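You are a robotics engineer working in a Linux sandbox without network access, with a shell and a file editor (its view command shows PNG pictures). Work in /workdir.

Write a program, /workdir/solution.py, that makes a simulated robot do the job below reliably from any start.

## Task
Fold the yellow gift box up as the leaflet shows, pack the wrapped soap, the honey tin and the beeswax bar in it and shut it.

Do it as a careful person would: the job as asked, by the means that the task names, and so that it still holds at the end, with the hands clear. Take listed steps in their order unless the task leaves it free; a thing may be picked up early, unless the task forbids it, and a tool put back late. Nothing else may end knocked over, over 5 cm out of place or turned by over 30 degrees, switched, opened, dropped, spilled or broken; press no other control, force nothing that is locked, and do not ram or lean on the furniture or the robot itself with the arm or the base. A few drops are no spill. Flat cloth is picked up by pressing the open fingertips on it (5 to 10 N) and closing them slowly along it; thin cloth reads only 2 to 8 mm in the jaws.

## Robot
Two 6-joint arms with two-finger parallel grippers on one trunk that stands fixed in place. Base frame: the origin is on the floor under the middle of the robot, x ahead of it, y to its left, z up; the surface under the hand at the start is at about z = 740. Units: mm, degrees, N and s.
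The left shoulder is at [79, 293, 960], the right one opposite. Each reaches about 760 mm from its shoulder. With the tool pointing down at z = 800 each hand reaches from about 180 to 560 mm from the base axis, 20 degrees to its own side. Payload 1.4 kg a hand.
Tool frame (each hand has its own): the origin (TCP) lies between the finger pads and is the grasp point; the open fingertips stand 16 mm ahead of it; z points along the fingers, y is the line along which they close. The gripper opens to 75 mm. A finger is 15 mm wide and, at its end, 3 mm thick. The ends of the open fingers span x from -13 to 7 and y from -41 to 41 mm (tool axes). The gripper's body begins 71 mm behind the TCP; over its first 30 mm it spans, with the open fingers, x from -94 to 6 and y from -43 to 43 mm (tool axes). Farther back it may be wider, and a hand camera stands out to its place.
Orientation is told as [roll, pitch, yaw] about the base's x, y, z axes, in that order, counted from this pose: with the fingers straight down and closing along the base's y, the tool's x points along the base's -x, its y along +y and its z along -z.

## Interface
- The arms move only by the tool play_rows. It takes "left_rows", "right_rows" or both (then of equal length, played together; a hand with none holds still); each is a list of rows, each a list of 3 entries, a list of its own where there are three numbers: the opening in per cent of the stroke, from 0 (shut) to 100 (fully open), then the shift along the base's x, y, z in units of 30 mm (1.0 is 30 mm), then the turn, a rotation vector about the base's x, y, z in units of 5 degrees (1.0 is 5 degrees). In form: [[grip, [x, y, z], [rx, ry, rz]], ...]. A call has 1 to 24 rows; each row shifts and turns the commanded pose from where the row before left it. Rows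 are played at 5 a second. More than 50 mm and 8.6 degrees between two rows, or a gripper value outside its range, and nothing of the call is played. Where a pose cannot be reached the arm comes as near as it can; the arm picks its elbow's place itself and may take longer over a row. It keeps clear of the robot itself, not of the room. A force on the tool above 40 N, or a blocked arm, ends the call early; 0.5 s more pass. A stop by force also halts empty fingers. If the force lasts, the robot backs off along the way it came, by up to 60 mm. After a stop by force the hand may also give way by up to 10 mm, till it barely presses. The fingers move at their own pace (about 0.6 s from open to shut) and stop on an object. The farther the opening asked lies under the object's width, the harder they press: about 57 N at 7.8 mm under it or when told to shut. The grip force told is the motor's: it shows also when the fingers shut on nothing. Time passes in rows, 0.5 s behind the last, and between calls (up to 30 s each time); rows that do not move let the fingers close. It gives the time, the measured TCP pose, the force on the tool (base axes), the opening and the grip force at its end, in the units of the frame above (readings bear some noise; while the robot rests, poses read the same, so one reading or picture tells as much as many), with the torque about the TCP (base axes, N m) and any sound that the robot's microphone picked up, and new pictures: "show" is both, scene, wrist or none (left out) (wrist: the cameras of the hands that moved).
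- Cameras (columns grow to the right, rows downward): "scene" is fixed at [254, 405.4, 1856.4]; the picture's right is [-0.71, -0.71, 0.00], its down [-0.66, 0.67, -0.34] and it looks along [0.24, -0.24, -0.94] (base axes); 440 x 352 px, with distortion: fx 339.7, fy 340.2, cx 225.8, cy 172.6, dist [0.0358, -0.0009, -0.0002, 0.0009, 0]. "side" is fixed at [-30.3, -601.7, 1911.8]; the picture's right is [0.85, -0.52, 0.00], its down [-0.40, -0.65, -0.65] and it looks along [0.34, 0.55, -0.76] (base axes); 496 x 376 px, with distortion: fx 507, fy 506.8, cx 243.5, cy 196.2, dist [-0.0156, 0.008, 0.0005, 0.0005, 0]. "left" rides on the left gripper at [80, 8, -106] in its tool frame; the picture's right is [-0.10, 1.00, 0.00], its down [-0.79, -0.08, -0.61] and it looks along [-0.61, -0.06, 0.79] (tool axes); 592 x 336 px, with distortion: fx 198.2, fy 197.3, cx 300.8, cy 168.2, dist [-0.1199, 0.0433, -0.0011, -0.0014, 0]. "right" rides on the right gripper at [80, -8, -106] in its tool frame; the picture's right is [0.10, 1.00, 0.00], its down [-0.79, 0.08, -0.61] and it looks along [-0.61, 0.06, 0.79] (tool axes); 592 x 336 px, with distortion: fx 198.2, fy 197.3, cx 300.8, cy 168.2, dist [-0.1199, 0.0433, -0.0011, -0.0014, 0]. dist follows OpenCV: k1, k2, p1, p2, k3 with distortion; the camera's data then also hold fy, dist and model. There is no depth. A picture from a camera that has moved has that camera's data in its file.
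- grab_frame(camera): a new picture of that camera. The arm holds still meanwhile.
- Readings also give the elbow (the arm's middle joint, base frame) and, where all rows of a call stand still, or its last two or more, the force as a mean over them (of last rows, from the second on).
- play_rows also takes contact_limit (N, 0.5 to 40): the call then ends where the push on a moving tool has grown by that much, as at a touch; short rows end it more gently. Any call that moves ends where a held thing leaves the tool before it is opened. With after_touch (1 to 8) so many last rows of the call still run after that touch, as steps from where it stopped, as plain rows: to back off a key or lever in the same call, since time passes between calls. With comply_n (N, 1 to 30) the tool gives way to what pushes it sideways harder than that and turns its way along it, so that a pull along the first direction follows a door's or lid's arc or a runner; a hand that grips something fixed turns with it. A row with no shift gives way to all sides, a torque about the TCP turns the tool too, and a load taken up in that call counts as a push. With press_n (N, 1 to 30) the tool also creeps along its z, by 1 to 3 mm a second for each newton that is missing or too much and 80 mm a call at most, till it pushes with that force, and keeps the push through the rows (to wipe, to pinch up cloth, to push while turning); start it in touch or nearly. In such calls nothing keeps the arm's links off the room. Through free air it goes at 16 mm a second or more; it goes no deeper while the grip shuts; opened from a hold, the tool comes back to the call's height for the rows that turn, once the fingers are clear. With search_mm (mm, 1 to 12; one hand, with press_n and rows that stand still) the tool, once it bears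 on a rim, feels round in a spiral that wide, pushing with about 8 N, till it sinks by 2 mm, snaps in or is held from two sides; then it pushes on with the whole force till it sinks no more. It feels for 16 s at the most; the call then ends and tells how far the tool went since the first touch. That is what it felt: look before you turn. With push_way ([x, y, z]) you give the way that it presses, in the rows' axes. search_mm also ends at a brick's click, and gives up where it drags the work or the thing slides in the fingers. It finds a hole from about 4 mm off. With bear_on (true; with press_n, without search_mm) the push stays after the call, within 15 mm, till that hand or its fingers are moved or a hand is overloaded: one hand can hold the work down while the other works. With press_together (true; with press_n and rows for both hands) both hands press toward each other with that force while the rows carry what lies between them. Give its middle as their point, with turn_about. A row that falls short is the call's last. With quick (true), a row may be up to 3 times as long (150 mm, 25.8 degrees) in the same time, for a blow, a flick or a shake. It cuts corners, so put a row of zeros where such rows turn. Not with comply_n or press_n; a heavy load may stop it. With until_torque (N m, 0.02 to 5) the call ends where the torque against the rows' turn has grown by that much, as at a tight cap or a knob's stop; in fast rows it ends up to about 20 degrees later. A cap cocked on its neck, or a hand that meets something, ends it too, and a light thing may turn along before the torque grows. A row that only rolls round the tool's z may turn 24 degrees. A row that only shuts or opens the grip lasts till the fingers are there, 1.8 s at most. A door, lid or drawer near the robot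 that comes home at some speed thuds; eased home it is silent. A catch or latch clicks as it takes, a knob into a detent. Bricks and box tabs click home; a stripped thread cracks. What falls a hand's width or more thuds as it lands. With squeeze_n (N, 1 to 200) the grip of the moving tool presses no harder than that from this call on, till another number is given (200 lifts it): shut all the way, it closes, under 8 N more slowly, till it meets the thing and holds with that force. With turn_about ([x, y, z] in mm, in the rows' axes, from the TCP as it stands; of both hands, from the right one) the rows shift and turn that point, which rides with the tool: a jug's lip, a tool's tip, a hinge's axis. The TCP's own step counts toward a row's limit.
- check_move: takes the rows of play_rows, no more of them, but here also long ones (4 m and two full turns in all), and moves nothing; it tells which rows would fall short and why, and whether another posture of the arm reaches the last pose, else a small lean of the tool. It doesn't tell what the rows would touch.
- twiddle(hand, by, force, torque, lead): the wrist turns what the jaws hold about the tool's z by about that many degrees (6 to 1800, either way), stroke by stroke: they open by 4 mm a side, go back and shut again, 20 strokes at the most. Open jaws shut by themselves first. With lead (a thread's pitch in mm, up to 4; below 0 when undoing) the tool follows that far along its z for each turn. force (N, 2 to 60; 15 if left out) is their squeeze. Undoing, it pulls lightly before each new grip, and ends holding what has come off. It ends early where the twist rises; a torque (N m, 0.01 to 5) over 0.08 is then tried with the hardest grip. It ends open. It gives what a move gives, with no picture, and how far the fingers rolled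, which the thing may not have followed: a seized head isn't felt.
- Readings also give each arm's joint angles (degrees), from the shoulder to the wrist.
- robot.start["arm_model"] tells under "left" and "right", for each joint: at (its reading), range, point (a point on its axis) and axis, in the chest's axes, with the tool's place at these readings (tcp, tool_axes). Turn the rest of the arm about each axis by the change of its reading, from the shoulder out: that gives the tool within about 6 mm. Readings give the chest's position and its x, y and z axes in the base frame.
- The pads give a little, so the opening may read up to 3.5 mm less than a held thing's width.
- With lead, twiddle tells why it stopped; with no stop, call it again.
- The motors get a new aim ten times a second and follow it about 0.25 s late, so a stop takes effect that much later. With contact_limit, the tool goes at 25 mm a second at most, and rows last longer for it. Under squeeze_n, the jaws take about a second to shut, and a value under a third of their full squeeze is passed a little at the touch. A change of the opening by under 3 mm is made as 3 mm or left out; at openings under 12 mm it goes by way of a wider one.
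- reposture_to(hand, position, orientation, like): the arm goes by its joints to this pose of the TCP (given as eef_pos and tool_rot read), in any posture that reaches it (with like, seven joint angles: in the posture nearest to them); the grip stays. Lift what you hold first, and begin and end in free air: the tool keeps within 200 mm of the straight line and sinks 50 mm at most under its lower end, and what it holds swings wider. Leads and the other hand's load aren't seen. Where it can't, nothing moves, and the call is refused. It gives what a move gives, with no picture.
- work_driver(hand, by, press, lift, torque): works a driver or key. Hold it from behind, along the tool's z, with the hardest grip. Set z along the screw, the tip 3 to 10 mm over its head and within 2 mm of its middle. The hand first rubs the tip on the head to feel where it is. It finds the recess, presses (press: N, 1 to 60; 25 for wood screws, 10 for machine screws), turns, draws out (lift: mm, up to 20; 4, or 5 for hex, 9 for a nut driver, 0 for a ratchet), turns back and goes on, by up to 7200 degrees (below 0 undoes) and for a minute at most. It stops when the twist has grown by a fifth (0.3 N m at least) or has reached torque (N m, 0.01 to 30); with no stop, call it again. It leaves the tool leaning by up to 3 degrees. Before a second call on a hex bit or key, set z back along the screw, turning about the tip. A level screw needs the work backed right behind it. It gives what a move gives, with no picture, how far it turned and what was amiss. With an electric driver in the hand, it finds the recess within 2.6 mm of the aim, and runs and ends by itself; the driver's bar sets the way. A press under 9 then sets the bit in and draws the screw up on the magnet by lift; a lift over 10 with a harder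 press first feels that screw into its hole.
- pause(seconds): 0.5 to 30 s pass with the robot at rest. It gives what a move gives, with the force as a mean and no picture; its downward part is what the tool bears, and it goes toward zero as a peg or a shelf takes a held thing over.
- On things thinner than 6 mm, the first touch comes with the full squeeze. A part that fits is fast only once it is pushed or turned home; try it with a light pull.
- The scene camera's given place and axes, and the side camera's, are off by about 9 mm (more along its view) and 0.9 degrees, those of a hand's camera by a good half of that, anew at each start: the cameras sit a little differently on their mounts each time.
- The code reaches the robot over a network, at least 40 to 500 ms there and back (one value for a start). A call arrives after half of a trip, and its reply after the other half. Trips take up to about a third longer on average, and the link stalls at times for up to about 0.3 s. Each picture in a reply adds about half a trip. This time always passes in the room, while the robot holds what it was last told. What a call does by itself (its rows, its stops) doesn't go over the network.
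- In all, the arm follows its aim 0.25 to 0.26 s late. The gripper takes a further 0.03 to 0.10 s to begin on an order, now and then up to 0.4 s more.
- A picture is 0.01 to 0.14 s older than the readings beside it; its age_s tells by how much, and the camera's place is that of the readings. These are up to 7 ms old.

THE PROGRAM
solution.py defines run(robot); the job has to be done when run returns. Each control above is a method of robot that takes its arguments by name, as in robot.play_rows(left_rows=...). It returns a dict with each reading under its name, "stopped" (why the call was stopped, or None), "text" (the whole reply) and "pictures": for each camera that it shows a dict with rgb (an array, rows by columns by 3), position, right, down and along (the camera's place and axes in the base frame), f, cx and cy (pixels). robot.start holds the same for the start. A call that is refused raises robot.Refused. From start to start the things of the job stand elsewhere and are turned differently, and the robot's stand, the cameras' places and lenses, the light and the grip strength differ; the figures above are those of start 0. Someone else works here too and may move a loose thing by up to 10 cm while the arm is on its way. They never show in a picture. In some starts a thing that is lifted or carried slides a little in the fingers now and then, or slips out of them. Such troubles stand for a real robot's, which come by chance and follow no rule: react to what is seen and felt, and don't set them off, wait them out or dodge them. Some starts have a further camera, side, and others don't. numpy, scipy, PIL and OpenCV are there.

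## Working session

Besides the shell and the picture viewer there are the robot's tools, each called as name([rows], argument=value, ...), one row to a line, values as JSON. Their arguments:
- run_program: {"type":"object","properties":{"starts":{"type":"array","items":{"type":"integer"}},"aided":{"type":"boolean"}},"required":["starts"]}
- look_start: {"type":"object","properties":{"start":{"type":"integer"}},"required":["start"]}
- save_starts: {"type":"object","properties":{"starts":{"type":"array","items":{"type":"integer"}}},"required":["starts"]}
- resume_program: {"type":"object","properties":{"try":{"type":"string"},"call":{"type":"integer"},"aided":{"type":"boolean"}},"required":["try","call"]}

Start 0 reads:
t: 0.0
left_eef_pos: [350.0, 184.3, 953.7]
left_tool_rot: [0.1, -0.2, 0.0]
left_wrist_force: [0.3, 0.3, 0.0]
left_moment: [-0.01, -0.01, -0.01]
left_finger_gap: 75.0
left_gripper_force: 0.1
left_joint angles: [19.2, 17.9, 0.0, 89.8, 72.2, 90.2, 19.2]
left_elbow: [155.2, 267.1, 1211.0]
right_eef_pos: [346.9, -187.3, 953.1]
right_tool_rot: [0.3, 0.1, 0.0]
right_wrist_force: [0.0, -0.1, -0.6]
right_moment: [0.03, 0.0, -0.03]
right_finger_gap: 75.0
right_gripper_force: 0.1
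right_joint angles: [18.7, 17.2, 0.0, 90.8, 72.0, 89.7, 18.7]
right_elbow: [152.9, -269.0, 1211.8]
chest position: [0.1, -0.1, 960.2]
chest axes: [[1.0, 0.0, 0.0], [0.0, 1.0, 0.0], [0.0, 0.0, 1.0]]
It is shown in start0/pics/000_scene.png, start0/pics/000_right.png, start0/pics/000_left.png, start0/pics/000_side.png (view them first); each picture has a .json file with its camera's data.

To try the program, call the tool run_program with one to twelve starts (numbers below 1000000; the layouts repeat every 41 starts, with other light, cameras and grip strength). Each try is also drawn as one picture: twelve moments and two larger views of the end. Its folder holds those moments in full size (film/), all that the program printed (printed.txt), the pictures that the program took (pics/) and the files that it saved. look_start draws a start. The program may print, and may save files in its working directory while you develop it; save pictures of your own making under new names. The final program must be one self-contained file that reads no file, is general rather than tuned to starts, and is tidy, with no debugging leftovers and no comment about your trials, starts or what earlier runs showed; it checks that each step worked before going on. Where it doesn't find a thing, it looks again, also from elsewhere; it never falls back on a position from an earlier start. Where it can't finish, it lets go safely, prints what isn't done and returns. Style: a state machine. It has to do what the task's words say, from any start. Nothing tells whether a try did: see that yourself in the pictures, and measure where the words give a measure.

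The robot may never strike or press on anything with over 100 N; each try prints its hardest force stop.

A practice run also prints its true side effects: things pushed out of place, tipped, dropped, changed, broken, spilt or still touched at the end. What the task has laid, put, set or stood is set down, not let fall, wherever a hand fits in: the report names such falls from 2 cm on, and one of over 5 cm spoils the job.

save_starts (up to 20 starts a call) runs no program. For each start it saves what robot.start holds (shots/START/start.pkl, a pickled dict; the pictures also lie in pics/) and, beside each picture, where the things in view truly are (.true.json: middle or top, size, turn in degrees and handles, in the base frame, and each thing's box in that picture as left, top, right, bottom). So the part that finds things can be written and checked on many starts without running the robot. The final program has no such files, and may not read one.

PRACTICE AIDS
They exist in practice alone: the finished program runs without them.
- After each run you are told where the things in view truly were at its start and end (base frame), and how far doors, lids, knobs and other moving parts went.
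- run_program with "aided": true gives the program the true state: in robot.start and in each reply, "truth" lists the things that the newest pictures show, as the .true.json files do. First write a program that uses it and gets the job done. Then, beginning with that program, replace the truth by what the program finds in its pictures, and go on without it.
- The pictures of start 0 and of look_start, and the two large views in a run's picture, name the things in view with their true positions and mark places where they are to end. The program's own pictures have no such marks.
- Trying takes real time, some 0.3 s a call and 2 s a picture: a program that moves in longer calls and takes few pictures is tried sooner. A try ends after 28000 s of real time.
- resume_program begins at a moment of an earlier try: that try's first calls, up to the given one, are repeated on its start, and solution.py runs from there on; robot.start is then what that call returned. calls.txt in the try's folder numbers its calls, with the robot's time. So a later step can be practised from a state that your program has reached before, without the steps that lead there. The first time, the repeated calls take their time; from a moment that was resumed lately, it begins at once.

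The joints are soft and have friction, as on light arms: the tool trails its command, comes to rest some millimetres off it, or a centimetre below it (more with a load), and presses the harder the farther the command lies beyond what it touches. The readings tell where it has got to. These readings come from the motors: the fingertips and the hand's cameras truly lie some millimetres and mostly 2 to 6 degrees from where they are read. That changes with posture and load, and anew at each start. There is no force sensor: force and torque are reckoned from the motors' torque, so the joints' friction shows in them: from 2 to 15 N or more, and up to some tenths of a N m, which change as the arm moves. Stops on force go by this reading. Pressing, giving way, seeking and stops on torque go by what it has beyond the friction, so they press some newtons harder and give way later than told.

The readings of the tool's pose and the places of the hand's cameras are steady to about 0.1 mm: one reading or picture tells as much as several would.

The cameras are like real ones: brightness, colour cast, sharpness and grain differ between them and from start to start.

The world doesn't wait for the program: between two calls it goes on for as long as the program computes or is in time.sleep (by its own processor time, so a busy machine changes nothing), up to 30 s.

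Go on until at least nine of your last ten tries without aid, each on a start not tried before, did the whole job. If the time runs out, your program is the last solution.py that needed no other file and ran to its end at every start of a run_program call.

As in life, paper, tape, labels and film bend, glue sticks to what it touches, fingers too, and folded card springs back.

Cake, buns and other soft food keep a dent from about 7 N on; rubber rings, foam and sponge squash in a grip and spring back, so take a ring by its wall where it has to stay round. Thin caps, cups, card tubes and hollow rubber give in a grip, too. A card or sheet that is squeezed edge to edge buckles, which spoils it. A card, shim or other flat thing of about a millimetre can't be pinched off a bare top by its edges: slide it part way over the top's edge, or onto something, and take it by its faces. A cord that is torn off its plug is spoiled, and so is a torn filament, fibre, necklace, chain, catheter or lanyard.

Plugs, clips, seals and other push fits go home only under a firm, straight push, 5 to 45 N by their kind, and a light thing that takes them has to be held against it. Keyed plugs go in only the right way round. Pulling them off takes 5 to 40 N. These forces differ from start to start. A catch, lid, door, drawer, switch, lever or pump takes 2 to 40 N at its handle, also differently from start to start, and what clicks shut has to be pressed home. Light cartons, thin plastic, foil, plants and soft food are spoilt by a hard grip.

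```bash
cd /workdir; ls -laR . | head -50; cat start0/pics/*.json | head -150
```

```text
.:
total 16
drwxr-xr-x  4 agent agent 4096 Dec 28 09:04 .
drwxr-xr-x 22 root  root  4096 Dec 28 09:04 ..
drwxr-xr-x  2 agent agent 4096 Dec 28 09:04 pics
drwxr-xr-x  3 agent agent 4096 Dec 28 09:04 start0

./pics:
total 8
drwxr-xr-x 2 agent agent 4096 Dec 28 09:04 .
drwxr-xr-x 4 agent agent 4096 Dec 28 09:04 ..

./start0:
total 12
drwxr-xr-x 3 agent agent 4096 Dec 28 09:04 .
drwxr-xr-x 4 agent agent 4096 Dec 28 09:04 ..
drwxr-xr-x 2 agent agent 4096 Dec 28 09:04 pics

./start0/pics:
total 1240
drwxr-xr-x 2 agent agent   4096 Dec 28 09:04 .
drwxr-xr-x 3 agent agent   4096 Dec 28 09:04 ..
-rw-r--r-- 1 agent agent    275 Jan  1  1970 000_left.json
-rw-r--r-- 1 agent agent 299977 Jan  1  1970 000_left.png
-rw-r--r-- 1 agent agent    276 Jan  1  1970 000_right.json
-rw-r--r-- 1 agent agent 327520 Jan  1  1970 000_right.png
-rw-r--r-- 1 agent agent    275 Jan  1  1970 000_scene.json
-rw-r--r-- 1 agent agent 276278 Jan  1  1970 000_scene.png
-rw-r--r-- 1 agent agent    270 Jan  1  1970 000_side.json
-rw-r--r-- 1 agent agent 335358 Jan  1  1970 000_side.png
{"position": [269.8, 192.1, 1060.0], "right": [0.0965, 0.9953, 0.0042], "down": [0.7845, -0.0786, 0.6151], "along": [0.6126, -0.056, -0.7884], "f": 198.2, "cx": 300.8, "cy": 168.2, "fy": 197.3, "dist": [-0.1199, 0.0433, -0.0011, -0.0014, 0], "model": "radial", "age_s": 0.03}{"position": [267.9, -196.1, 1059.5], "right": [-0.0989, 0.9951, 0.0068], "down": [0.7878, 0.0741, 0.6114], "along": [0.608, 0.0659, -0.7913], "f": 198.2, "cx": 300.8, "cy": 168.2, "fy": 197.3, "dist": [-0.1199, 0.0433, -0.0011, -0.0014, 0], "model": "radial", "age_s": 0.028}{"position": [254.0, 405.4, 1856.4], "right": [-0.7086, -0.7056, 0.0], "down": [-0.6623, 0.6651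, -0.345], "along": [0.2434, -0.2445, -0.9386], "f": 339.7, "cx": 225.8, "cy": 172.6, "fy": 340.2, "dist": [0.0358, -0.0009, -0.0002, 0.0009, 0], "model": "radial", "age_s": 0.093}{"position": [-30.3, -601.7, 1911.8], "right": [0.853, -0.522, 0.0], "down": [-0.3969, -0.6485, -0.6496], "along": [0.3391, 0.554, -0.7603], "f": 507.0, "cx": 243.5, "cy": 196.2, "fy": 506.8, "dist": [-0.0156, 0.008, 0.0005, 0.0005, 0], "model": "radial", "age_s": 0.08}
```

View /workdir/start0/pics/000_scene.png

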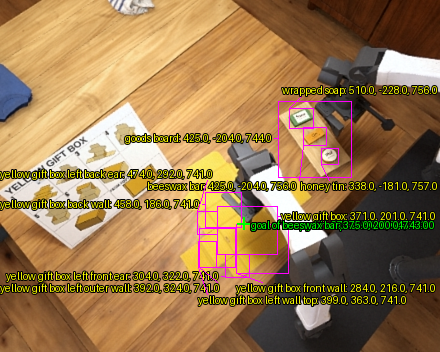

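View /workdir/start0/pics/000_right.png

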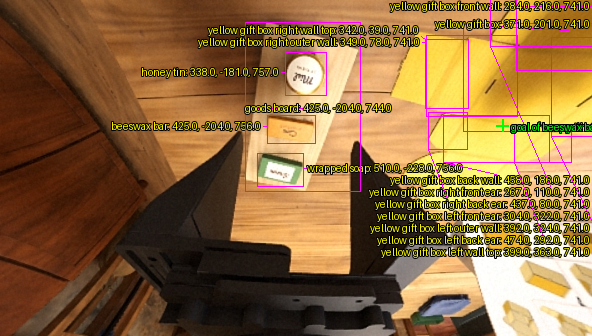

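View /workdir/start0/pics/000_left.png

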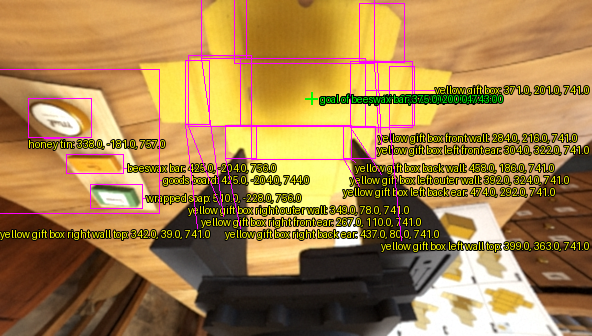

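View /workdir/start0/pics/000_side.png

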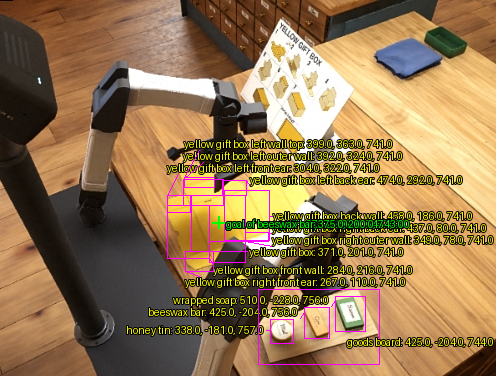

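save_starts(starts=[0,1,2,3,4,5,6,7,8,9,10,11,12,13,14,15,16,17,18,19])

```text
shots/0: start.pkl, pics/000_scene.true.json, pics/000_right.true.json, pics/000_left.true.json, pics/000_side.true.json
shots/1: start.pkl, pics/000_scene.true.json, pics/000_right.true.json, pics/000_left.true.json, pics/000_side.true.json
shots/2: start.pkl, pics/000_scene.true.json, pics/000_right.true.json, pics/000_left.true.json, pics/000_side.true.json
shots/3: start.pkl, pics/000_scene.true.json, pics/000_right.true.json, pics/000_left.true.json, pics/000_side.true.json
shots/4: start.pkl, pics/000_scene.true.json, pics/000_right.true.json, pics/000_left.true.json, pics/000_side.true.json
shots/5: start.pkl, pics/000_scene.true.json, pics/000_right.true.json, pics/000_left.true.json, pics/000_side.true.json
shots/6: start.pkl, pics/000_scene.true.json, pics/000_right.true.json, pics/000_left.true.json, pics/000_side.true.json
shots/7: start.pkl, pics/000_scene.true.json, pics/000_right.true.json, pics/000_left.true.json, pics/000_side.true.json
shots/8: start.pkl, pics/000_scene.true.json, pics/000_right.true.json, pics/000_left.true.json, pics/000_side.true.json
shots/9: start.pkl, pics/000_scene.true.json, pics/000_right.true.json, pics/000_left.true.json, pics/000_side.true.json
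shots/10: start.pkl, pics/000_scene.true.json, pics/000_right.true.json, pics/000_left.true.json, pics/000_side.true.json
shots/11: start.pkl, pics/000_scene.true.json, pics/000_right.true.json, pics/000_left.true.json, pics/000_side.true.json
shots/12: start.pkl, pics/000_scene.true.json, pics/000_right.true.json, pics/000_left.true.json, pics/000_side.true.json
shots/13: start.pkl, pics/000_scene.true.json, pics/000_right.true.json, pics/000_left.true.json, pics/000_side.true.json
shots/14: start.pkl, pics/000_scene.true.json, pics/000_right.true.json, pics/000_left.true.json, pics/000_side.true.json
shots/15: start.pkl, pics/000_scene.true.json, pics/000_right.true.json, pics/000_left.true.json, pics/000_side.true.json
shots/16: start.pkl, pics/000_scene.true.json, pics/000_right.true.json, pics/000_left.true.json, pics/000_side.true.json
shots/17: start.pkl, pics/000_scene.true.json, pics/000_right.true.json, pics/000_left.true.json, pics/000_side.true.json
shots/18: start.pkl, pics/000_scene.true.json, pics/000_right.true.json, pics/000_left.true.json, pics/000_side.true.json
shots/19: start.pkl, pics/000_scene.true.json, pics/000_right.true.json, pics/000_left.true.json, pics/000_side.true.json
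```

save_starts(starts=[20,21,22,23,24,25,26,27,28,29,30,31,32,33,34,35,36,37,38,39])

```text
shots/20: start.pkl, pics/000_scene.true.json, pics/000_right.true.json, pics/000_left.true.json, pics/000_side.true.json
shots/21: start.pkl, pics/000_scene.true.json, pics/000_right.true.json, pics/000_left.true.json, pics/000_side.true.json
shots/22: start.pkl, pics/000_scene.true.json, pics/000_right.true.json, pics/000_left.true.json, pics/000_side.true.json
shots/23: start.pkl, pics/000_scene.true.json, pics/000_right.true.json, pics/000_left.true.json, pics/000_side.true.json
shots/24: start.pkl, pics/000_scene.true.json, pics/000_right.true.json, pics/000_left.true.json, pics/000_side.true.json
shots/25: start.pkl, pics/000_scene.true.json, pics/000_right.true.json, pics/000_left.true.json, pics/000_side.true.json
shots/26: start.pkl, pics/000_scene.true.json, pics/000_right.true.json, pics/000_left.true.json, pics/000_side.true.json
shots/27: start.pkl, pics/000_scene.true.json, pics/000_right.true.json, pics/000_left.true.json, pics/000_side.true.json
shots/28: start.pkl, pics/000_scene.true.json, pics/000_right.true.json, pics/000_left.true.json, pics/000_side.true.json
shots/29: start.pkl, pics/000_scene.true.json, pics/000_right.true.json, pics/000_left.true.json, pics/000_side.true.json
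shots/30: start.pkl, pics/000_scene.true.json, pics/000_right.true.json, pics/000_left.true.json, pics/000_side.true.json
shots/31: start.pkl, pics/000_scene.true.json, pics/000_right.true.json, pics/000_left.true.json, pics/000_side.true.json
shots/32: start.pkl, pics/000_scene.true.json, pics/000_right.true.json, pics/000_left.true.json, pics/000_side.true.json
shots/33: start.pkl, pics/000_scene.true.json, pics/000_right.true.json, pics/000_left.true.json, pics/000_side.true.json
shots/34: start.pkl, pics/000_scene.true.json, pics/000_right.true.json, pics/000_left.true.json, pics/000_side.true.json
shots/35: start.pkl, pics/000_scene.true.json, pics/000_right.true.json, pics/000_left.true.json, pics/000_side.true.json
shots/36: start.pkl, pics/000_scene.true.json, pics/000_right.true.json, pics/000_left.true.json, pics/000_side.true.json
shots/37: start.pkl, pics/000_scene.true.json, pics/000_right.true.json, pics/000_left.true.json, pics/000_side.true.json
shots/38: start.pkl, pics/000_scene.true.json, pics/000_right.true.json, pics/000_left.true.json, pics/000_side.true.json
shots/39: start.pkl, pics/000_scene.true.json, pics/000_right.true.json, pics/000_left.true.json, pics/000_side.true.json
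```

```bash
cd /workdir; ls -R shots/0; cat shots/0/pics/000_side.true.json; echo; python3 -c "
import pickle
s=pickle.load(open('shots/0/start.pkl','rb'))
for k,v in s.items():
    if k=='pictures':
        for c,p in v.items(): print(c,{a:(b if a!='rgb' else b.shape) for a,b in p.items()})
    else: print(k,repr(v))
"; nproc; free -g; python3 -V; pip list 2>/dev/null
```

```text
shots/0:
pics
start.pkl

shots/0/pics:
000_left.json
000_left.png
000_left.true.json
000_right.json
000_right.png
000_right.true.json
000_scene.json
000_scene.png
000_scene.true.json
000_side.json
000_side.png
000_side.true.json
{"time_s": 0.0, "things": [{"name": "yellow gift box", "centre": [371.0, 201.0, 741.0], "size": [176.0, 103.0, 3.0], "yaw": -100.0, "tilt": 0, "foot_top_z": [740.0, 743.0], "box": [191, 195, 245, 251]}, {"name": "wrapped soap", "centre": [510.0, -228.0, 756.0], "size": [78.0, 48.0, 17.0], "yaw": -108.0, "tilt": 0, "foot_top_z": [748.0, 765.0], "box": [335, 296, 365, 331]}, {"name": "yellow gift box inside", "top": [375.0, 200.0, 743.0], "size": [132.0, 76.0], "yaw": -100.0}, {"name": "honey tin", "centre": [338.0, -181.0, 757.0], "size": [56.0, 56.0, 18.0], "yaw": -105.0, "tilt": 0, "foot_top_z": [748.0, 766.0], "box": [270, 319, 293, 343]}, {"name": "beeswax bar", "centre": [425.0, -204.0, 756.0], "size": [75.0, 34.0, 16.0], "yaw": -101.0, "tilt": 0, "foot_top_z": [748.0, 764.0], "box": [304, 307, 329, 338]}, {"name": "goods board", "centre": [425.0, -204.0, 744.0], "size": [130.0, 280.0, 8.0], "yaw": -105.0, "tilt": 0, "foot_top_z": [740.0, 748.0], "box": [258, 289, 379, 364]}, {"name": "yellow gift box front wall", "centre": [284.0, 216.0, 741.0], "moves": "turns", "axis": [0.17, 0.98, 0.0], "pivot": [320.0, 210.0, 741.0], "now": 0.0, "shut_open": [90.0, 0.0], "box":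 [167, 205, 209, 258]}, {"name": "yellow gift box back wall", "centre": [458.0, 186.0, 741.0], "moves": "turns", "axis": [-0.17, -0.98, 0.0], "pivot": [421.0, 192.0, 741.0], "now": -0.0, "shut_open": [90.0, 0.0], "box": [224, 190, 269, 240]}, {"name": "yellow gift box right outer wall", "centre": [349.0, 78.0, 741.0], "moves": "turns", "axis": [-0.98, 0.17, 0.0], "pivot": [355.0, 114.0, 741.0], "now": -0.0, "shut_open": [90.0, 0.0], "box": [209, 241, 245, 262]}, {"name": "yellow gift box right front ear", "centre": [267.0, 110.0, 741.0], "handles": [[268.0, 93.0, 741.0]], "moves": "turns", "axis": [-0.98, 0.17, 0.0], "pivot": [269.0, 133.0, 741.0], "now": -0.0, "shut_open": [90.0, 0.0], "box": [185, 251, 213, 271]}, {"name": "yellow gift box right back ear", "centre": [437.0, 80.0, 741.0], "handles": [[431.0, 64.0, 741.0]], "moves": "turns", "axis": [-0.98, 0.17, 0.0], "pivot": [443.0, 102.0, 741.0], "now": 0.0, "shut_open": [90.0, 0.0], "box": [245, 232, 268, 241]}, {"name": "yellow gift box left front ear", "centre": [304.0, 322.0, 741.0], "handles": [[311.0, 338.0, 741.0]], "moves": "turns", "axis": [0.98, -0.17, 0.0], "pivot": [298.0, 300.0, 741.0], "now": -0.0, "shut_open": [90.0, 0.0], "box": [167, 195, 190, 212]}, {"name": "yellow gift box left outer wall", "centre": [392.0, 324.0, 741.0], "moves": "turns", "axis": [0.98, -0.17, 0.0], "pivot": [386.0, 288.0, 741.0], "now": -0.0, "shut_open": [90.0, 0.0], "box": [183, 179, 223, 205]}, {"name": "yellow gift box right wall top", "centre": [342.0, 39.0, 741.0], "moves": "turns", "axis": [-0.98, 0.17, 0.0], "pivot": [343.0, 42.0, 741.0], "now": 0.0, "shut_open": [90.0, 0.0]}, {"name": "yellow gift box left back ear", "centre": [474.0, 292.0, 741.0], "handles": [[474.0, 309.0, 741.0]], "moves": "turns", "axis": [0.98, -0.17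, 0.0], "pivot": [473.0, 269.0, 741.0], "now": 0.0, "shut_open": [90.0, 0.0], "box": [222, 180, 246, 195]}, {"name": "yellow gift box left wall top", "centre": [399.0, 363.0, 741.0], "moves": "turns", "axis": [0.98, -0.17, 0.0], "pivot": [399.0, 360.0, 741.0], "now": 0.0, "shut_open": [90.0, 0.0], "box": [184, 177, 214, 187]}]}
stopped None
text 't: 0.0\nleft_eef_pos: [350.0, 184.3, 953.7]\nleft_tool_rot: [0.1, -0.2, 0.0]\nleft_wrist_force: [0.3, 0.3, 0.0]\nleft_moment: [-0.01, -0.01, -0.01]\nleft_finger_gap: 75.0\nleft_gripper_force: 0.1\nleft_joint angles: [19.2, 17.9, 0.0, 89.8, 72.2, 90.2, 19.2]\nleft_elbow: [155.2, 267.1, 1211.0]\nright_eef_pos: [346.9, -187.3, 953.1]\nright_tool_rot: [0.3, 0.1, 0.0]\nright_wrist_force: [0.0, -0.1, -0.6]\nright_moment: [0.03, 0.0, -0.03]\nright_finger_gap: 75.0\nright_gripper_force: 0.1\nright_joint angles: [18.7, 17.2, 0.0, 90.8, 72.0, 89.7, 18.7]\nright_elbow: [152.9, -269.0, 1211.8]\nchest position: [0.1, -0.1, 960.2]\nchest axes: [[1.0, 0.0, 0.0], [0.0, 1.0, 0.0], [0.0, 0.0, 1.0]]'
t 0.0
left_eef_pos [350.0, 184.3, 953.7]
left_tool_rot [0.1, -0.2, 0.0]
left_wrist_force [0.3, 0.3, 0.0]
left_moment [-0.01, -0.01, -0.01]
left_finger_gap 75.0
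left_gripper_force 0.1
left_joint angles [19.2, 17.9, 0.0, 89.8, 72.2, 90.2, 19.2]
left_elbow [155.2, 267.1, 1211.0]
right_eef_pos [346.9, -187.3, 953.1]
right_tool_rot [0.3, 0.1, 0.0]
right_wrist_force [0.0, -0.1, -0.6]
right_moment [0.03, 0.0, -0.03]
right_finger_gap 75.0
right_gripper_force 0.1
right_joint angles [18.7, 17.2, 0.0, 90.8, 72.0, 89.7, 18.7]
right_elbow [152.9, -269.0, 1211.8]
chest position [0.1, -0.1, 960.2]
chest axes [[1.0, 0.0, 0.0], [0.0, 1.0, 0.0], [0.0, 0.0, 1.0]]
scene {'position': array([ 254. ,  405.4, 1856.4]), 'right': array([-0.7086, -0.7056,  0.    ]), 'down': array([-0.6623,  0.6651, -0.345 ]), 'along': array([ 0.2434, -0.2445, -0.9386]), 'f': 339.7, 'cx': 225.8, 'cy': 172.6, 'fy': 340.2, 'dist': array([ 0.0358, -0.0009, -0.0002,  0.0009,  0.    ]), 'model': 'radial', 'age_s': 0.093, 'rgb': (352, 440, 3)}
right {'position': array([ 267.9, -196.1, 1059.5]), 'right': array([-0.0989,  0.9951,  0.0068]), 'down': array([0.7878, 0.0741, 0.6114]), 'along': array([ 0.608 ,  0.0659, -0.7913]), 'f': 198.2, 'cx': 300.8, 'cy': 168.2, 'fy': 197.3, 'dist': array([-0.1199,  0.0433, -0.0011, -0.0014,  0.    ]), 'model': 'radial', 'age_s': 0.028, 'rgb': (336, 592, 3)}
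left {'position': array([ 269.8,  192.1, 1060. ]), 'right': array([0.0965, 0.9953, 0.0042]), 'down': array([ 0.7845, -0.0786,  0.6151]), 'along': array([ 0.6126, -0.056 , -0.7884]), 'f': 198.2, 'cx': 300.8, 'cy': 168.2, 'fy': 197.3, 'dist': array([-0.1199,  0.0433, -0.0011, -0.0014,  0.    ]), 'model': 'radial', 'age_s': 0.03, 'rgb': (336, 592, 3)}
side {'position': array([ -30.3, -601.7, 1911.8]), 'right': array([ 0.853, -0.522,  0.   ]), 'down': array([-0.3969, -0.6485, -0.6496]), 'along': array([ 0.3391,  0.554 , -0.7603]), 'f': 507.0, 'cx': 243.5, 'cy': 196.2, 'fy': 506.8, 'dist': array([-0.0156,  0.008 ,  0.0005,  0.0005,  0.    ]), 'model': 'radial', 'age_s': 0.08, 'rgb': (376, 496, 3)}
arm_model {'left': {'at': [19.21, 17.89, 0.0, 89.76, 72.18, 90.21, 19.21], 'range': [[-148.0, 173.0], [-88.0, 118.0], [0.0, 0.0], [2.0, 175.0], [-88.0, 88.0], [2.0, 178.0], [-118.0, 118.0]], 'point': [[60.0, 300.0, -40.9], [78.9, 293.4, 0.0], [78.9, 293.4, 0.0], [155.4, 266.7, 251.2], [393.1, 183.9, 234.1], [430.6, 170.9, 160.3], [393.4, 183.9, 124.8]], 'axis': [[0.0, 0.0, -1.0], [0.329, 0.9443, 0.0], [0.0, 0.0, 0.0], [0.329, 0.9443, 0.0], [0.329, 0.9443, 0.0], [0.9443, -0.329, 0.003], [-0.0041, -0.0025, 1.0]], 'slides': [False, False, False, False, False, False, False], 'tcp': [350.0, 184.3, -6.3], 'tool_axes': [[-1.0, 0.0, -0.0041], [0.0, 1.0, 0.0025], [0.0041, 0.0025, -1.0]]}, 'right': {'at': [18.67, 17.21, 0.0, 90.81, 71.98, 89.66, 18.66], 'range': [[-148.0, 173.0], [-88.0, 118.0], [0.0, 0.0], [2.0, 175.0], [-88.0, 88.0], [2.0, 178.0], [-118.0, 118.0]], 'point': [[60.0, -300.0, -40.9], [78.9, -293.6, 0.0], [78.9, -293.6, 0.0], [153.0, -268.6, 252.2], [391.3, -188.0, 233.4], [428.7, -175.4, 159.4], [391.2, -187.9, 124.1]], 'axis': [[0.0, 0.0, 1.0], [-0.3201, 0.9474, 0.0], [0.0, 0.0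, 0.0], [-0.3201, 0.9474, 0.0], [-0.3201, 0.9474, 0.0], [-0.9474, -0.3201, 0.0], [-0.0019, 0.0056, -1.0]], 'slides': [False, False, False, False, False, False, False], 'tcp': [347.0, -187.1, -6.8], 'tool_axes': [[-1.0, -0.0001, 0.0019], [-0.0001, 1.0, 0.0056], [-0.0019, 0.0056, -1.0]]}}
2
               total        used        free      shared  buff/cache   available
Mem:               3           0           3           0           0           3
Swap:              0           0           0
Python 3.13.15
```

```bash
cd /workdir; python3 -c "
import numpy, scipy, PIL, cv2; print(numpy.__version__, scipy.__version__, PIL.__version__, cv2.__version__)
try:
    import matplotlib; print('mpl')
except Exception as e: print(e)
"; which gcc g++ cc; mkdir -p v; python3 -c "
import pickle,cv2,numpy as np
s=pickle.load(open('shots/0/start.pkl','rb'))
for c,p in s['pictures'].items():
    cv2.imwrite('v/s0_%s.png'%c, cv2.resize(p['rgb'][...,::-1],None,fx=3,fy=3,interpolation=cv2.INTER_CUBIC))
"
python3 -c "
import json
for c in ['scene','left','right']:
    d=json.load(open('/workdir/shots/0/pics/000_%s.true.json'%c))
    print(c)
    for t in d['things']: print('  ',t)
"
```

```text
2.3.5 1.16.1 12.3.0 4.12.0
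No module named 'matplotlib'
scene
   {'name': 'yellow gift box', 'centre': [371.0, 201.0, 741.0], 'size': [176.0, 103.0, 3.0], 'yaw': -100.0, 'tilt': 0, 'foot_top_z': [740.0, 743.0], 'box': [217, 206, 277, 254]}
   {'name': 'wrapped soap', 'centre': [510.0, -228.0, 756.0], 'size': [78.0, 48.0, 17.0], 'yaw': -108.0, 'tilt': 0, 'foot_top_z': [748.0, 765.0], 'box': [289, 108, 313, 128]}
   {'name': 'yellow gift box inside', 'top': [375.0, 200.0, 743.0], 'size': [132.0, 76.0], 'yaw': -100.0}
   {'name': 'honey tin', 'centre': [338.0, -181.0, 757.0], 'size': [56.0, 56.0, 18.0], 'yaw': -105.0, 'tilt': 0, 'foot_top_z': [748.0, 766.0], 'box': [321, 148, 338, 164]}
   {'name': 'beeswax bar', 'centre': [425.0, -204.0, 756.0], 'size': [75.0, 34.0, 16.0], 'yaw': -101.0, 'tilt': 0, 'foot_top_z': [748.0, 764.0], 'box': [303, 127, 326, 145]}
   {'name': 'goods board', 'centre': [425.0, -204.0, 744.0], 'size': [130.0, 280.0, 8.0], 'yaw': -105.0, 'tilt': 0, 'foot_top_z': [740.0, 748.0], 'box': [278, 101, 351, 177]}
   {'name': 'yellow gift box front wall', 'centre': [284.0, 216.0, 741.0], 'moves': 'turns', 'axis': [0.17, 0.98, 0.0], 'pivot': [320.0, 210.0, 741.0], 'now': 0.0, 'shut_open': [90.0, 0.0], 'box': [236, 224, 288, 273]}
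   {'name': 'yellow gift box back wall', 'centre': [458.0, 186.0, 741.0], 'moves': 'turns', 'axis': [-0.17, -0.98, 0.0], 'pivot': [421.0, 192.0, 741.0], 'now': -0.0, 'shut_open': [90.0, 0.0], 'box': [205, 192, 241, 227]}
   {'name': 'yellow gift box right outer wall', 'centre': [349.0, 78.0, 741.0], 'moves': 'turns', 'axis': [-0.98, 0.17, 0.0], 'pivot': [355.0, 114.0, 741.0], 'now': -0.0, 'shut_open': [90.0, 0.0]}
   {'name': 'yellow gift box right front ear', 'centre': [267.0, 110.0, 741.0], 'handles': [[268.0, 93.0, 741.0]], 'moves': 'turns', 'axis': [-0.98, 0.17, 0.0], 'pivot': [269.0, 133.0, 741.0], 'now': -0.0, 'shut_open': [90.0, 0.0]}
   {'name': 'yellow gift box right back ear', 'centre': [437.0, 80.0, 741.0], 'handles': [[431.0, 64.0, 741.0]], 'moves': 'turns', 'axis': [-0.98, 0.17, 0.0], 'pivot': [443.0, 102.0, 741.0], 'now': 0.0, 'shut_open': [90.0, 0.0]}
   {'name': 'yellow gift box left front ear', 'centre': [304.0, 322.0, 741.0], 'handles': [[311.0, 338.0, 741.0]], 'moves': 'turns', 'axis': [0.98, -0.17, 0.0], 'pivot': [298.0, 300.0, 741.0], 'now': -0.0, 'shut_open': [90.0, 0.0], 'box': [225, 254, 249, 277]}
   {'name': 'yellow gift box left outer wall', 'centre': [392.0, 324.0, 741.0], 'moves': 'turns', 'axis': [0.98, -0.17, 0.0], 'pivot': [386.0, 288.0, 741.0], 'now': -0.0, 'shut_open': [90.0, 0.0], 'box': [199, 228, 235, 267]}
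   {'name': 'yellow gift box right wall top', 'centre': [342.0, 39.0, 741.0], 'moves': 'turns', 'axis': [-0.98, 0.17, 0.0], 'pivot': [343.0, 42.0, 741.0], 'now': 0.0, 'shut_open': [90.0, 0.0]}
   {'name': 'yellow gift box left back ear', 'centre': [474.0, 292.0, 741.0], 'handles': [[474.0, 309.0, 741.0]], 'moves': 'turns', 'axis': [0.98, -0.17, 0.0], 'pivot': [473.0, 269.0, 741.0], 'now': 0.0, 'shut_open': [90.0, 0.0], 'box': [197, 211, 217, 234]}
   {'name': 'yellow gift box left wall top', 'centre': [399.0, 363.0, 741.0], 'moves': 'turns', 'axis': [0.98, -0.17, 0.0], 'pivot': [399.0, 360.0, 741.0], 'now': 0.0, 'shut_open': [90.0, 0.0], 'box': [198, 241, 216, 267]}
left
   {'name': 'yellow gift box', 'centre': [371.0, 201.0, 741.0], 'size': [176.0, 103.0, 3.0], 'yaw': -100.0, 'tilt': 0, 'foot_top_z': [740.0, 743.0], 'box': [240, 58, 365, 126]}
   {'name': 'wrapped soap', 'centre': [510.0, -228.0, 756.0], 'size': [78.0, 48.0, 17.0], 'yaw': -108.0, 'tilt': 0, 'foot_top_z': [748.0, 765.0], 'box': [90, 184, 142, 208]}
   {'name': 'yellow gift box inside', 'top': [375.0, 200.0, 743.0], 'size': [132.0, 76.0], 'yaw': -100.0}
   {'name': 'honey tin', 'centre': [338.0, -181.0, 757.0], 'size': [56.0, 56.0, 18.0], 'yaw': -105.0, 'tilt': 0, 'foot_top_z': [748.0, 766.0], 'box': [28, 98, 91, 137]}
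   {'name': 'beeswax bar', 'centre': [425.0, -204.0, 756.0], 'size': [75.0, 34.0, 16.0], 'yaw': -101.0, 'tilt': 0, 'foot_top_z': [748.0, 764.0], 'box': [66, 154, 123, 173]}
   {'name': 'goods board', 'centre': [425.0, -204.0, 744.0], 'size': [130.0, 280.0, 8.0], 'yaw': -105.0, 'tilt': 0, 'foot_top_z': [740.0, 748.0], 'box': [-32, 69, 159, 213]}
   {'name': 'yellow gift box front wall', 'centre': [284.0, 216.0, 741.0], 'moves': 'turns', 'axis': [0.17, 0.98, 0.0], 'pivot': [320.0, 210.0, 741.0], 'now': 0.0, 'shut_open': [90.0, 0.0], 'box': [234, -5, 374, 63]}
   {'name': 'yellow gift box back wall', 'centre': [458.0, 186.0, 741.0], 'moves': 'turns', 'axis': [-0.17, -0.98, 0.0], 'pivot': [421.0, 192.0, 741.0], 'now': -0.0, 'shut_open': [90.0, 0.0], 'box': [251, 125, 351, 159]}
   {'name': 'yellow gift box right outer wall', 'centre': [349.0, 78.0, 741.0], 'moves': 'turns', 'axis': [-0.98, 0.17, 0.0], 'pivot': [355.0, 114.0, 741.0], 'now': -0.0, 'shut_open': [90.0, 0.0], 'box': [188, 55, 251, 126]}
   {'name': 'yellow gift box right front ear', 'centre': [267.0, 110.0, 741.0], 'handles': [[268.0, 93.0, 741.0]], 'moves': 'turns', 'axis': [-0.98, 0.17, 0.0], 'pivot': [269.0, 133.0, 741.0], 'now': -0.0, 'shut_open': [90.0, 0.0], 'box': [201, -3, 246, 58]}
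   {'name': 'yellow gift box right back ear', 'centre': [437.0, 80.0, 741.0], 'handles': [[431.0, 64.0, 741.0]], 'moves': 'turns', 'axis': [-0.98, 0.17, 0.0], 'pivot': [443.0, 102.0, 741.0], 'now': 0.0, 'shut_open': [90.0, 0.0], 'box': [225, 125, 256, 158]}
   {'name': 'yellow gift box left front ear', 'centre': [304.0, 322.0, 741.0], 'handles': [[311.0, 338.0, 741.0]], 'moves': 'turns', 'axis': [0.98, -0.17, 0.0], 'pivot': [298.0, 300.0, 741.0], 'now': -0.0, 'shut_open': [90.0, 0.0], 'box': [359, 3, 404, 62]}
   {'name': 'yellow gift box left outer wall', 'centre': [392.0, 324.0, 741.0], 'moves': 'turns', 'axis': [0.98, -0.17, 0.0], 'pivot': [386.0, 288.0, 741.0], 'now': -0.0, 'shut_open': [90.0, 0.0], 'box': [350, 61, 412, 127]}
   {'name': 'yellow gift box right wall top', 'centre': [342.0, 39.0, 741.0], 'moves': 'turns', 'axis': [-0.98, 0.17, 0.0], 'pivot': [343.0, 42.0, 741.0], 'now': 0.0, 'shut_open': [90.0, 0.0], 'box': [185, 60, 209, 124]}
   {'name': 'yellow gift box left back ear', 'centre': [474.0, 292.0, 741.0], 'handles': [[474.0, 309.0, 741.0]], 'moves': 'turns', 'axis': [0.98, -0.17, 0.0], 'pivot': [473.0, 269.0, 741.0], 'now': 0.0, 'shut_open': [90.0, 0.0], 'box': [343, 126, 375, 158]}
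   {'name': 'yellow gift box left wall top', 'centre': [399.0, 363.0, 741.0], 'moves': 'turns', 'axis': [0.98, -0.17, 0.0], 'pivot': [399.0, 360.0, 741.0], 'now': 0.0, 'shut_open': [90.0, 0.0], 'box': [389, 66, 414, 125]}
right
   {'name': 'yellow gift box', 'centre': [371.0, 201.0, 741.0], 'size': [176.0, 103.0, 3.0], 'yaw': -100.0, 'tilt': 0, 'foot_top_z': [740.0, 743.0], 'box': [463, 23, 673, 131]}
   {'name': 'wrapped soap', 'centre': [510.0, -228.0, 756.0], 'size': [78.0, 48.0, 17.0], 'yaw': -108.0, 'tilt': 0, 'foot_top_z': [748.0, 765.0], 'box': [257, 153, 303, 186]}
   {'name': 'yellow gift box inside', 'top': [375.0, 200.0, 743.0], 'size': [132.0, 76.0], 'yaw': -100.0}
   {'name': 'honey tin', 'centre': [338.0, -181.0, 757.0], 'size': [56.0, 56.0, 18.0], 'yaw': -105.0, 'tilt': 0, 'foot_top_z': [748.0, 766.0], 'box': [285, 52, 326, 95]}
   {'name': 'beeswax bar', 'centre': [425.0, -204.0, 756.0], 'size': [75.0, 34.0, 16.0], 'yaw': -101.0, 'tilt': 0, 'foot_top_z': [748.0, 764.0], 'box': [267, 115, 315, 143]}
   {'name': 'goods board', 'centre': [425.0, -204.0, 744.0], 'size': [130.0, 280.0, 8.0], 'yaw': -105.0, 'tilt': 0, 'foot_top_z': [740.0, 748.0], 'box': [245, 22, 360, 191]}
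   {'name': 'yellow gift box front wall', 'centre': [284.0, 216.0, 741.0], 'moves': 'turns', 'axis': [0.17, 0.98, 0.0], 'pivot': [320.0, 210.0, 741.0], 'now': 0.0, 'shut_open': [90.0, 0.0], 'box': [516, -169, 968, 70]}
   {'name': 'yellow gift box back wall', 'centre': [458.0, 186.0, 741.0], 'moves': 'turns', 'axis': [-0.17, -0.98, 0.0], 'pivot': [421.0, 192.0, 741.0], 'now': -0.0, 'shut_open': [90.0, 0.0], 'box': [443, 115, 549, 162]}
   {'name': 'yellow gift box right outer wall', 'centre': [349.0, 78.0, 741.0], 'moves': 'turns', 'axis': [-0.98, 0.17, 0.0], 'pivot': [355.0, 114.0, 741.0], 'now': -0.0, 'shut_open': [90.0, 0.0], 'box': [426, 35, 517, 116]}
   {'name': 'yellow gift box right front ear', 'centre': [267.0, 110.0, 741.0], 'handles': [[268.0, 93.0, 741.0]], 'moves': 'turns', 'axis': [-0.98, 0.17, 0.0], 'pivot': [269.0, 133.0, 741.0], 'now': -0.0, 'shut_open': [90.0, 0.0], 'box': [490, -55, 611, 46]}
   {'name': 'yellow gift box right back ear', 'centre': [437.0, 80.0, 741.0], 'handles': [[431.0, 64.0, 741.0]], 'moves': 'turns', 'axis': [-0.98, 0.17, 0.0], 'pivot': [443.0, 102.0, 741.0], 'now': 0.0, 'shut_open': [90.0, 0.0], 'box': [428, 112, 467, 149]}
   {'name': 'yellow gift box left front ear', 'centre': [304.0, 322.0, 741.0], 'handles': [[311.0, 338.0, 741.0]], 'moves': 'turns', 'axis': [0.98, -0.17, 0.0], 'pivot': [298.0, 300.0, 741.0], 'now': -0.0, 'shut_open': [90.0, 0.0], 'box': [666, -106, 971, 56]}
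   {'name': 'yellow gift box left outer wall', 'centre': [392.0, 324.0, 741.0], 'moves': 'turns', 'axis': [0.98, -0.17, 0.0], 'pivot': [386.0, 288.0, 741.0], 'now': -0.0, 'shut_open': [90.0, 0.0], 'box': [551, 37, 770, 136]}
   {'name': 'yellow gift box right wall top', 'centre': [342.0, 39.0, 741.0], 'moves': 'turns', 'axis': [-0.98, 0.17, 0.0], 'pivot': [343.0, 42.0, 741.0], 'now': 0.0, 'shut_open': [90.0, 0.0], 'box': [425, 39, 468, 108]}
   {'name': 'yellow gift box left back ear', 'centre': [474.0, 292.0, 741.0], 'handles': [[474.0, 309.0, 741.0]], 'moves': 'turns', 'axis': [0.98, -0.17, 0.0], 'pivot': [473.0, 269.0, 741.0], 'now': 0.0, 'shut_open': [90.0, 0.0], 'box': [514, 131, 571, 162]}
   {'name': 'yellow gift box left wall top', 'centre': [399.0, 363.0, 741.0], 'moves': 'turns', 'axis': [0.98, -0.17, 0.0], 'pivot': [399.0, 360.0, 741.0], 'now': 0.0, 'shut_open': [90.0, 0.0], 'box': [598, 52, 764, 134]}which: no gcc in (/usr/local/sbin:/usr/local/bin:/usr/sbin:/usr/bin:/sbin:/bin)
which: no g++ in (/usr/local/sbin:/usr/local/bin:/usr/sbin:/usr/bin:/sbin:/bin)
which: no cc in (/usr/local/sbin:/usr/local/bin:/usr/sbin:/usr/bin:/sbin:/bin)
```

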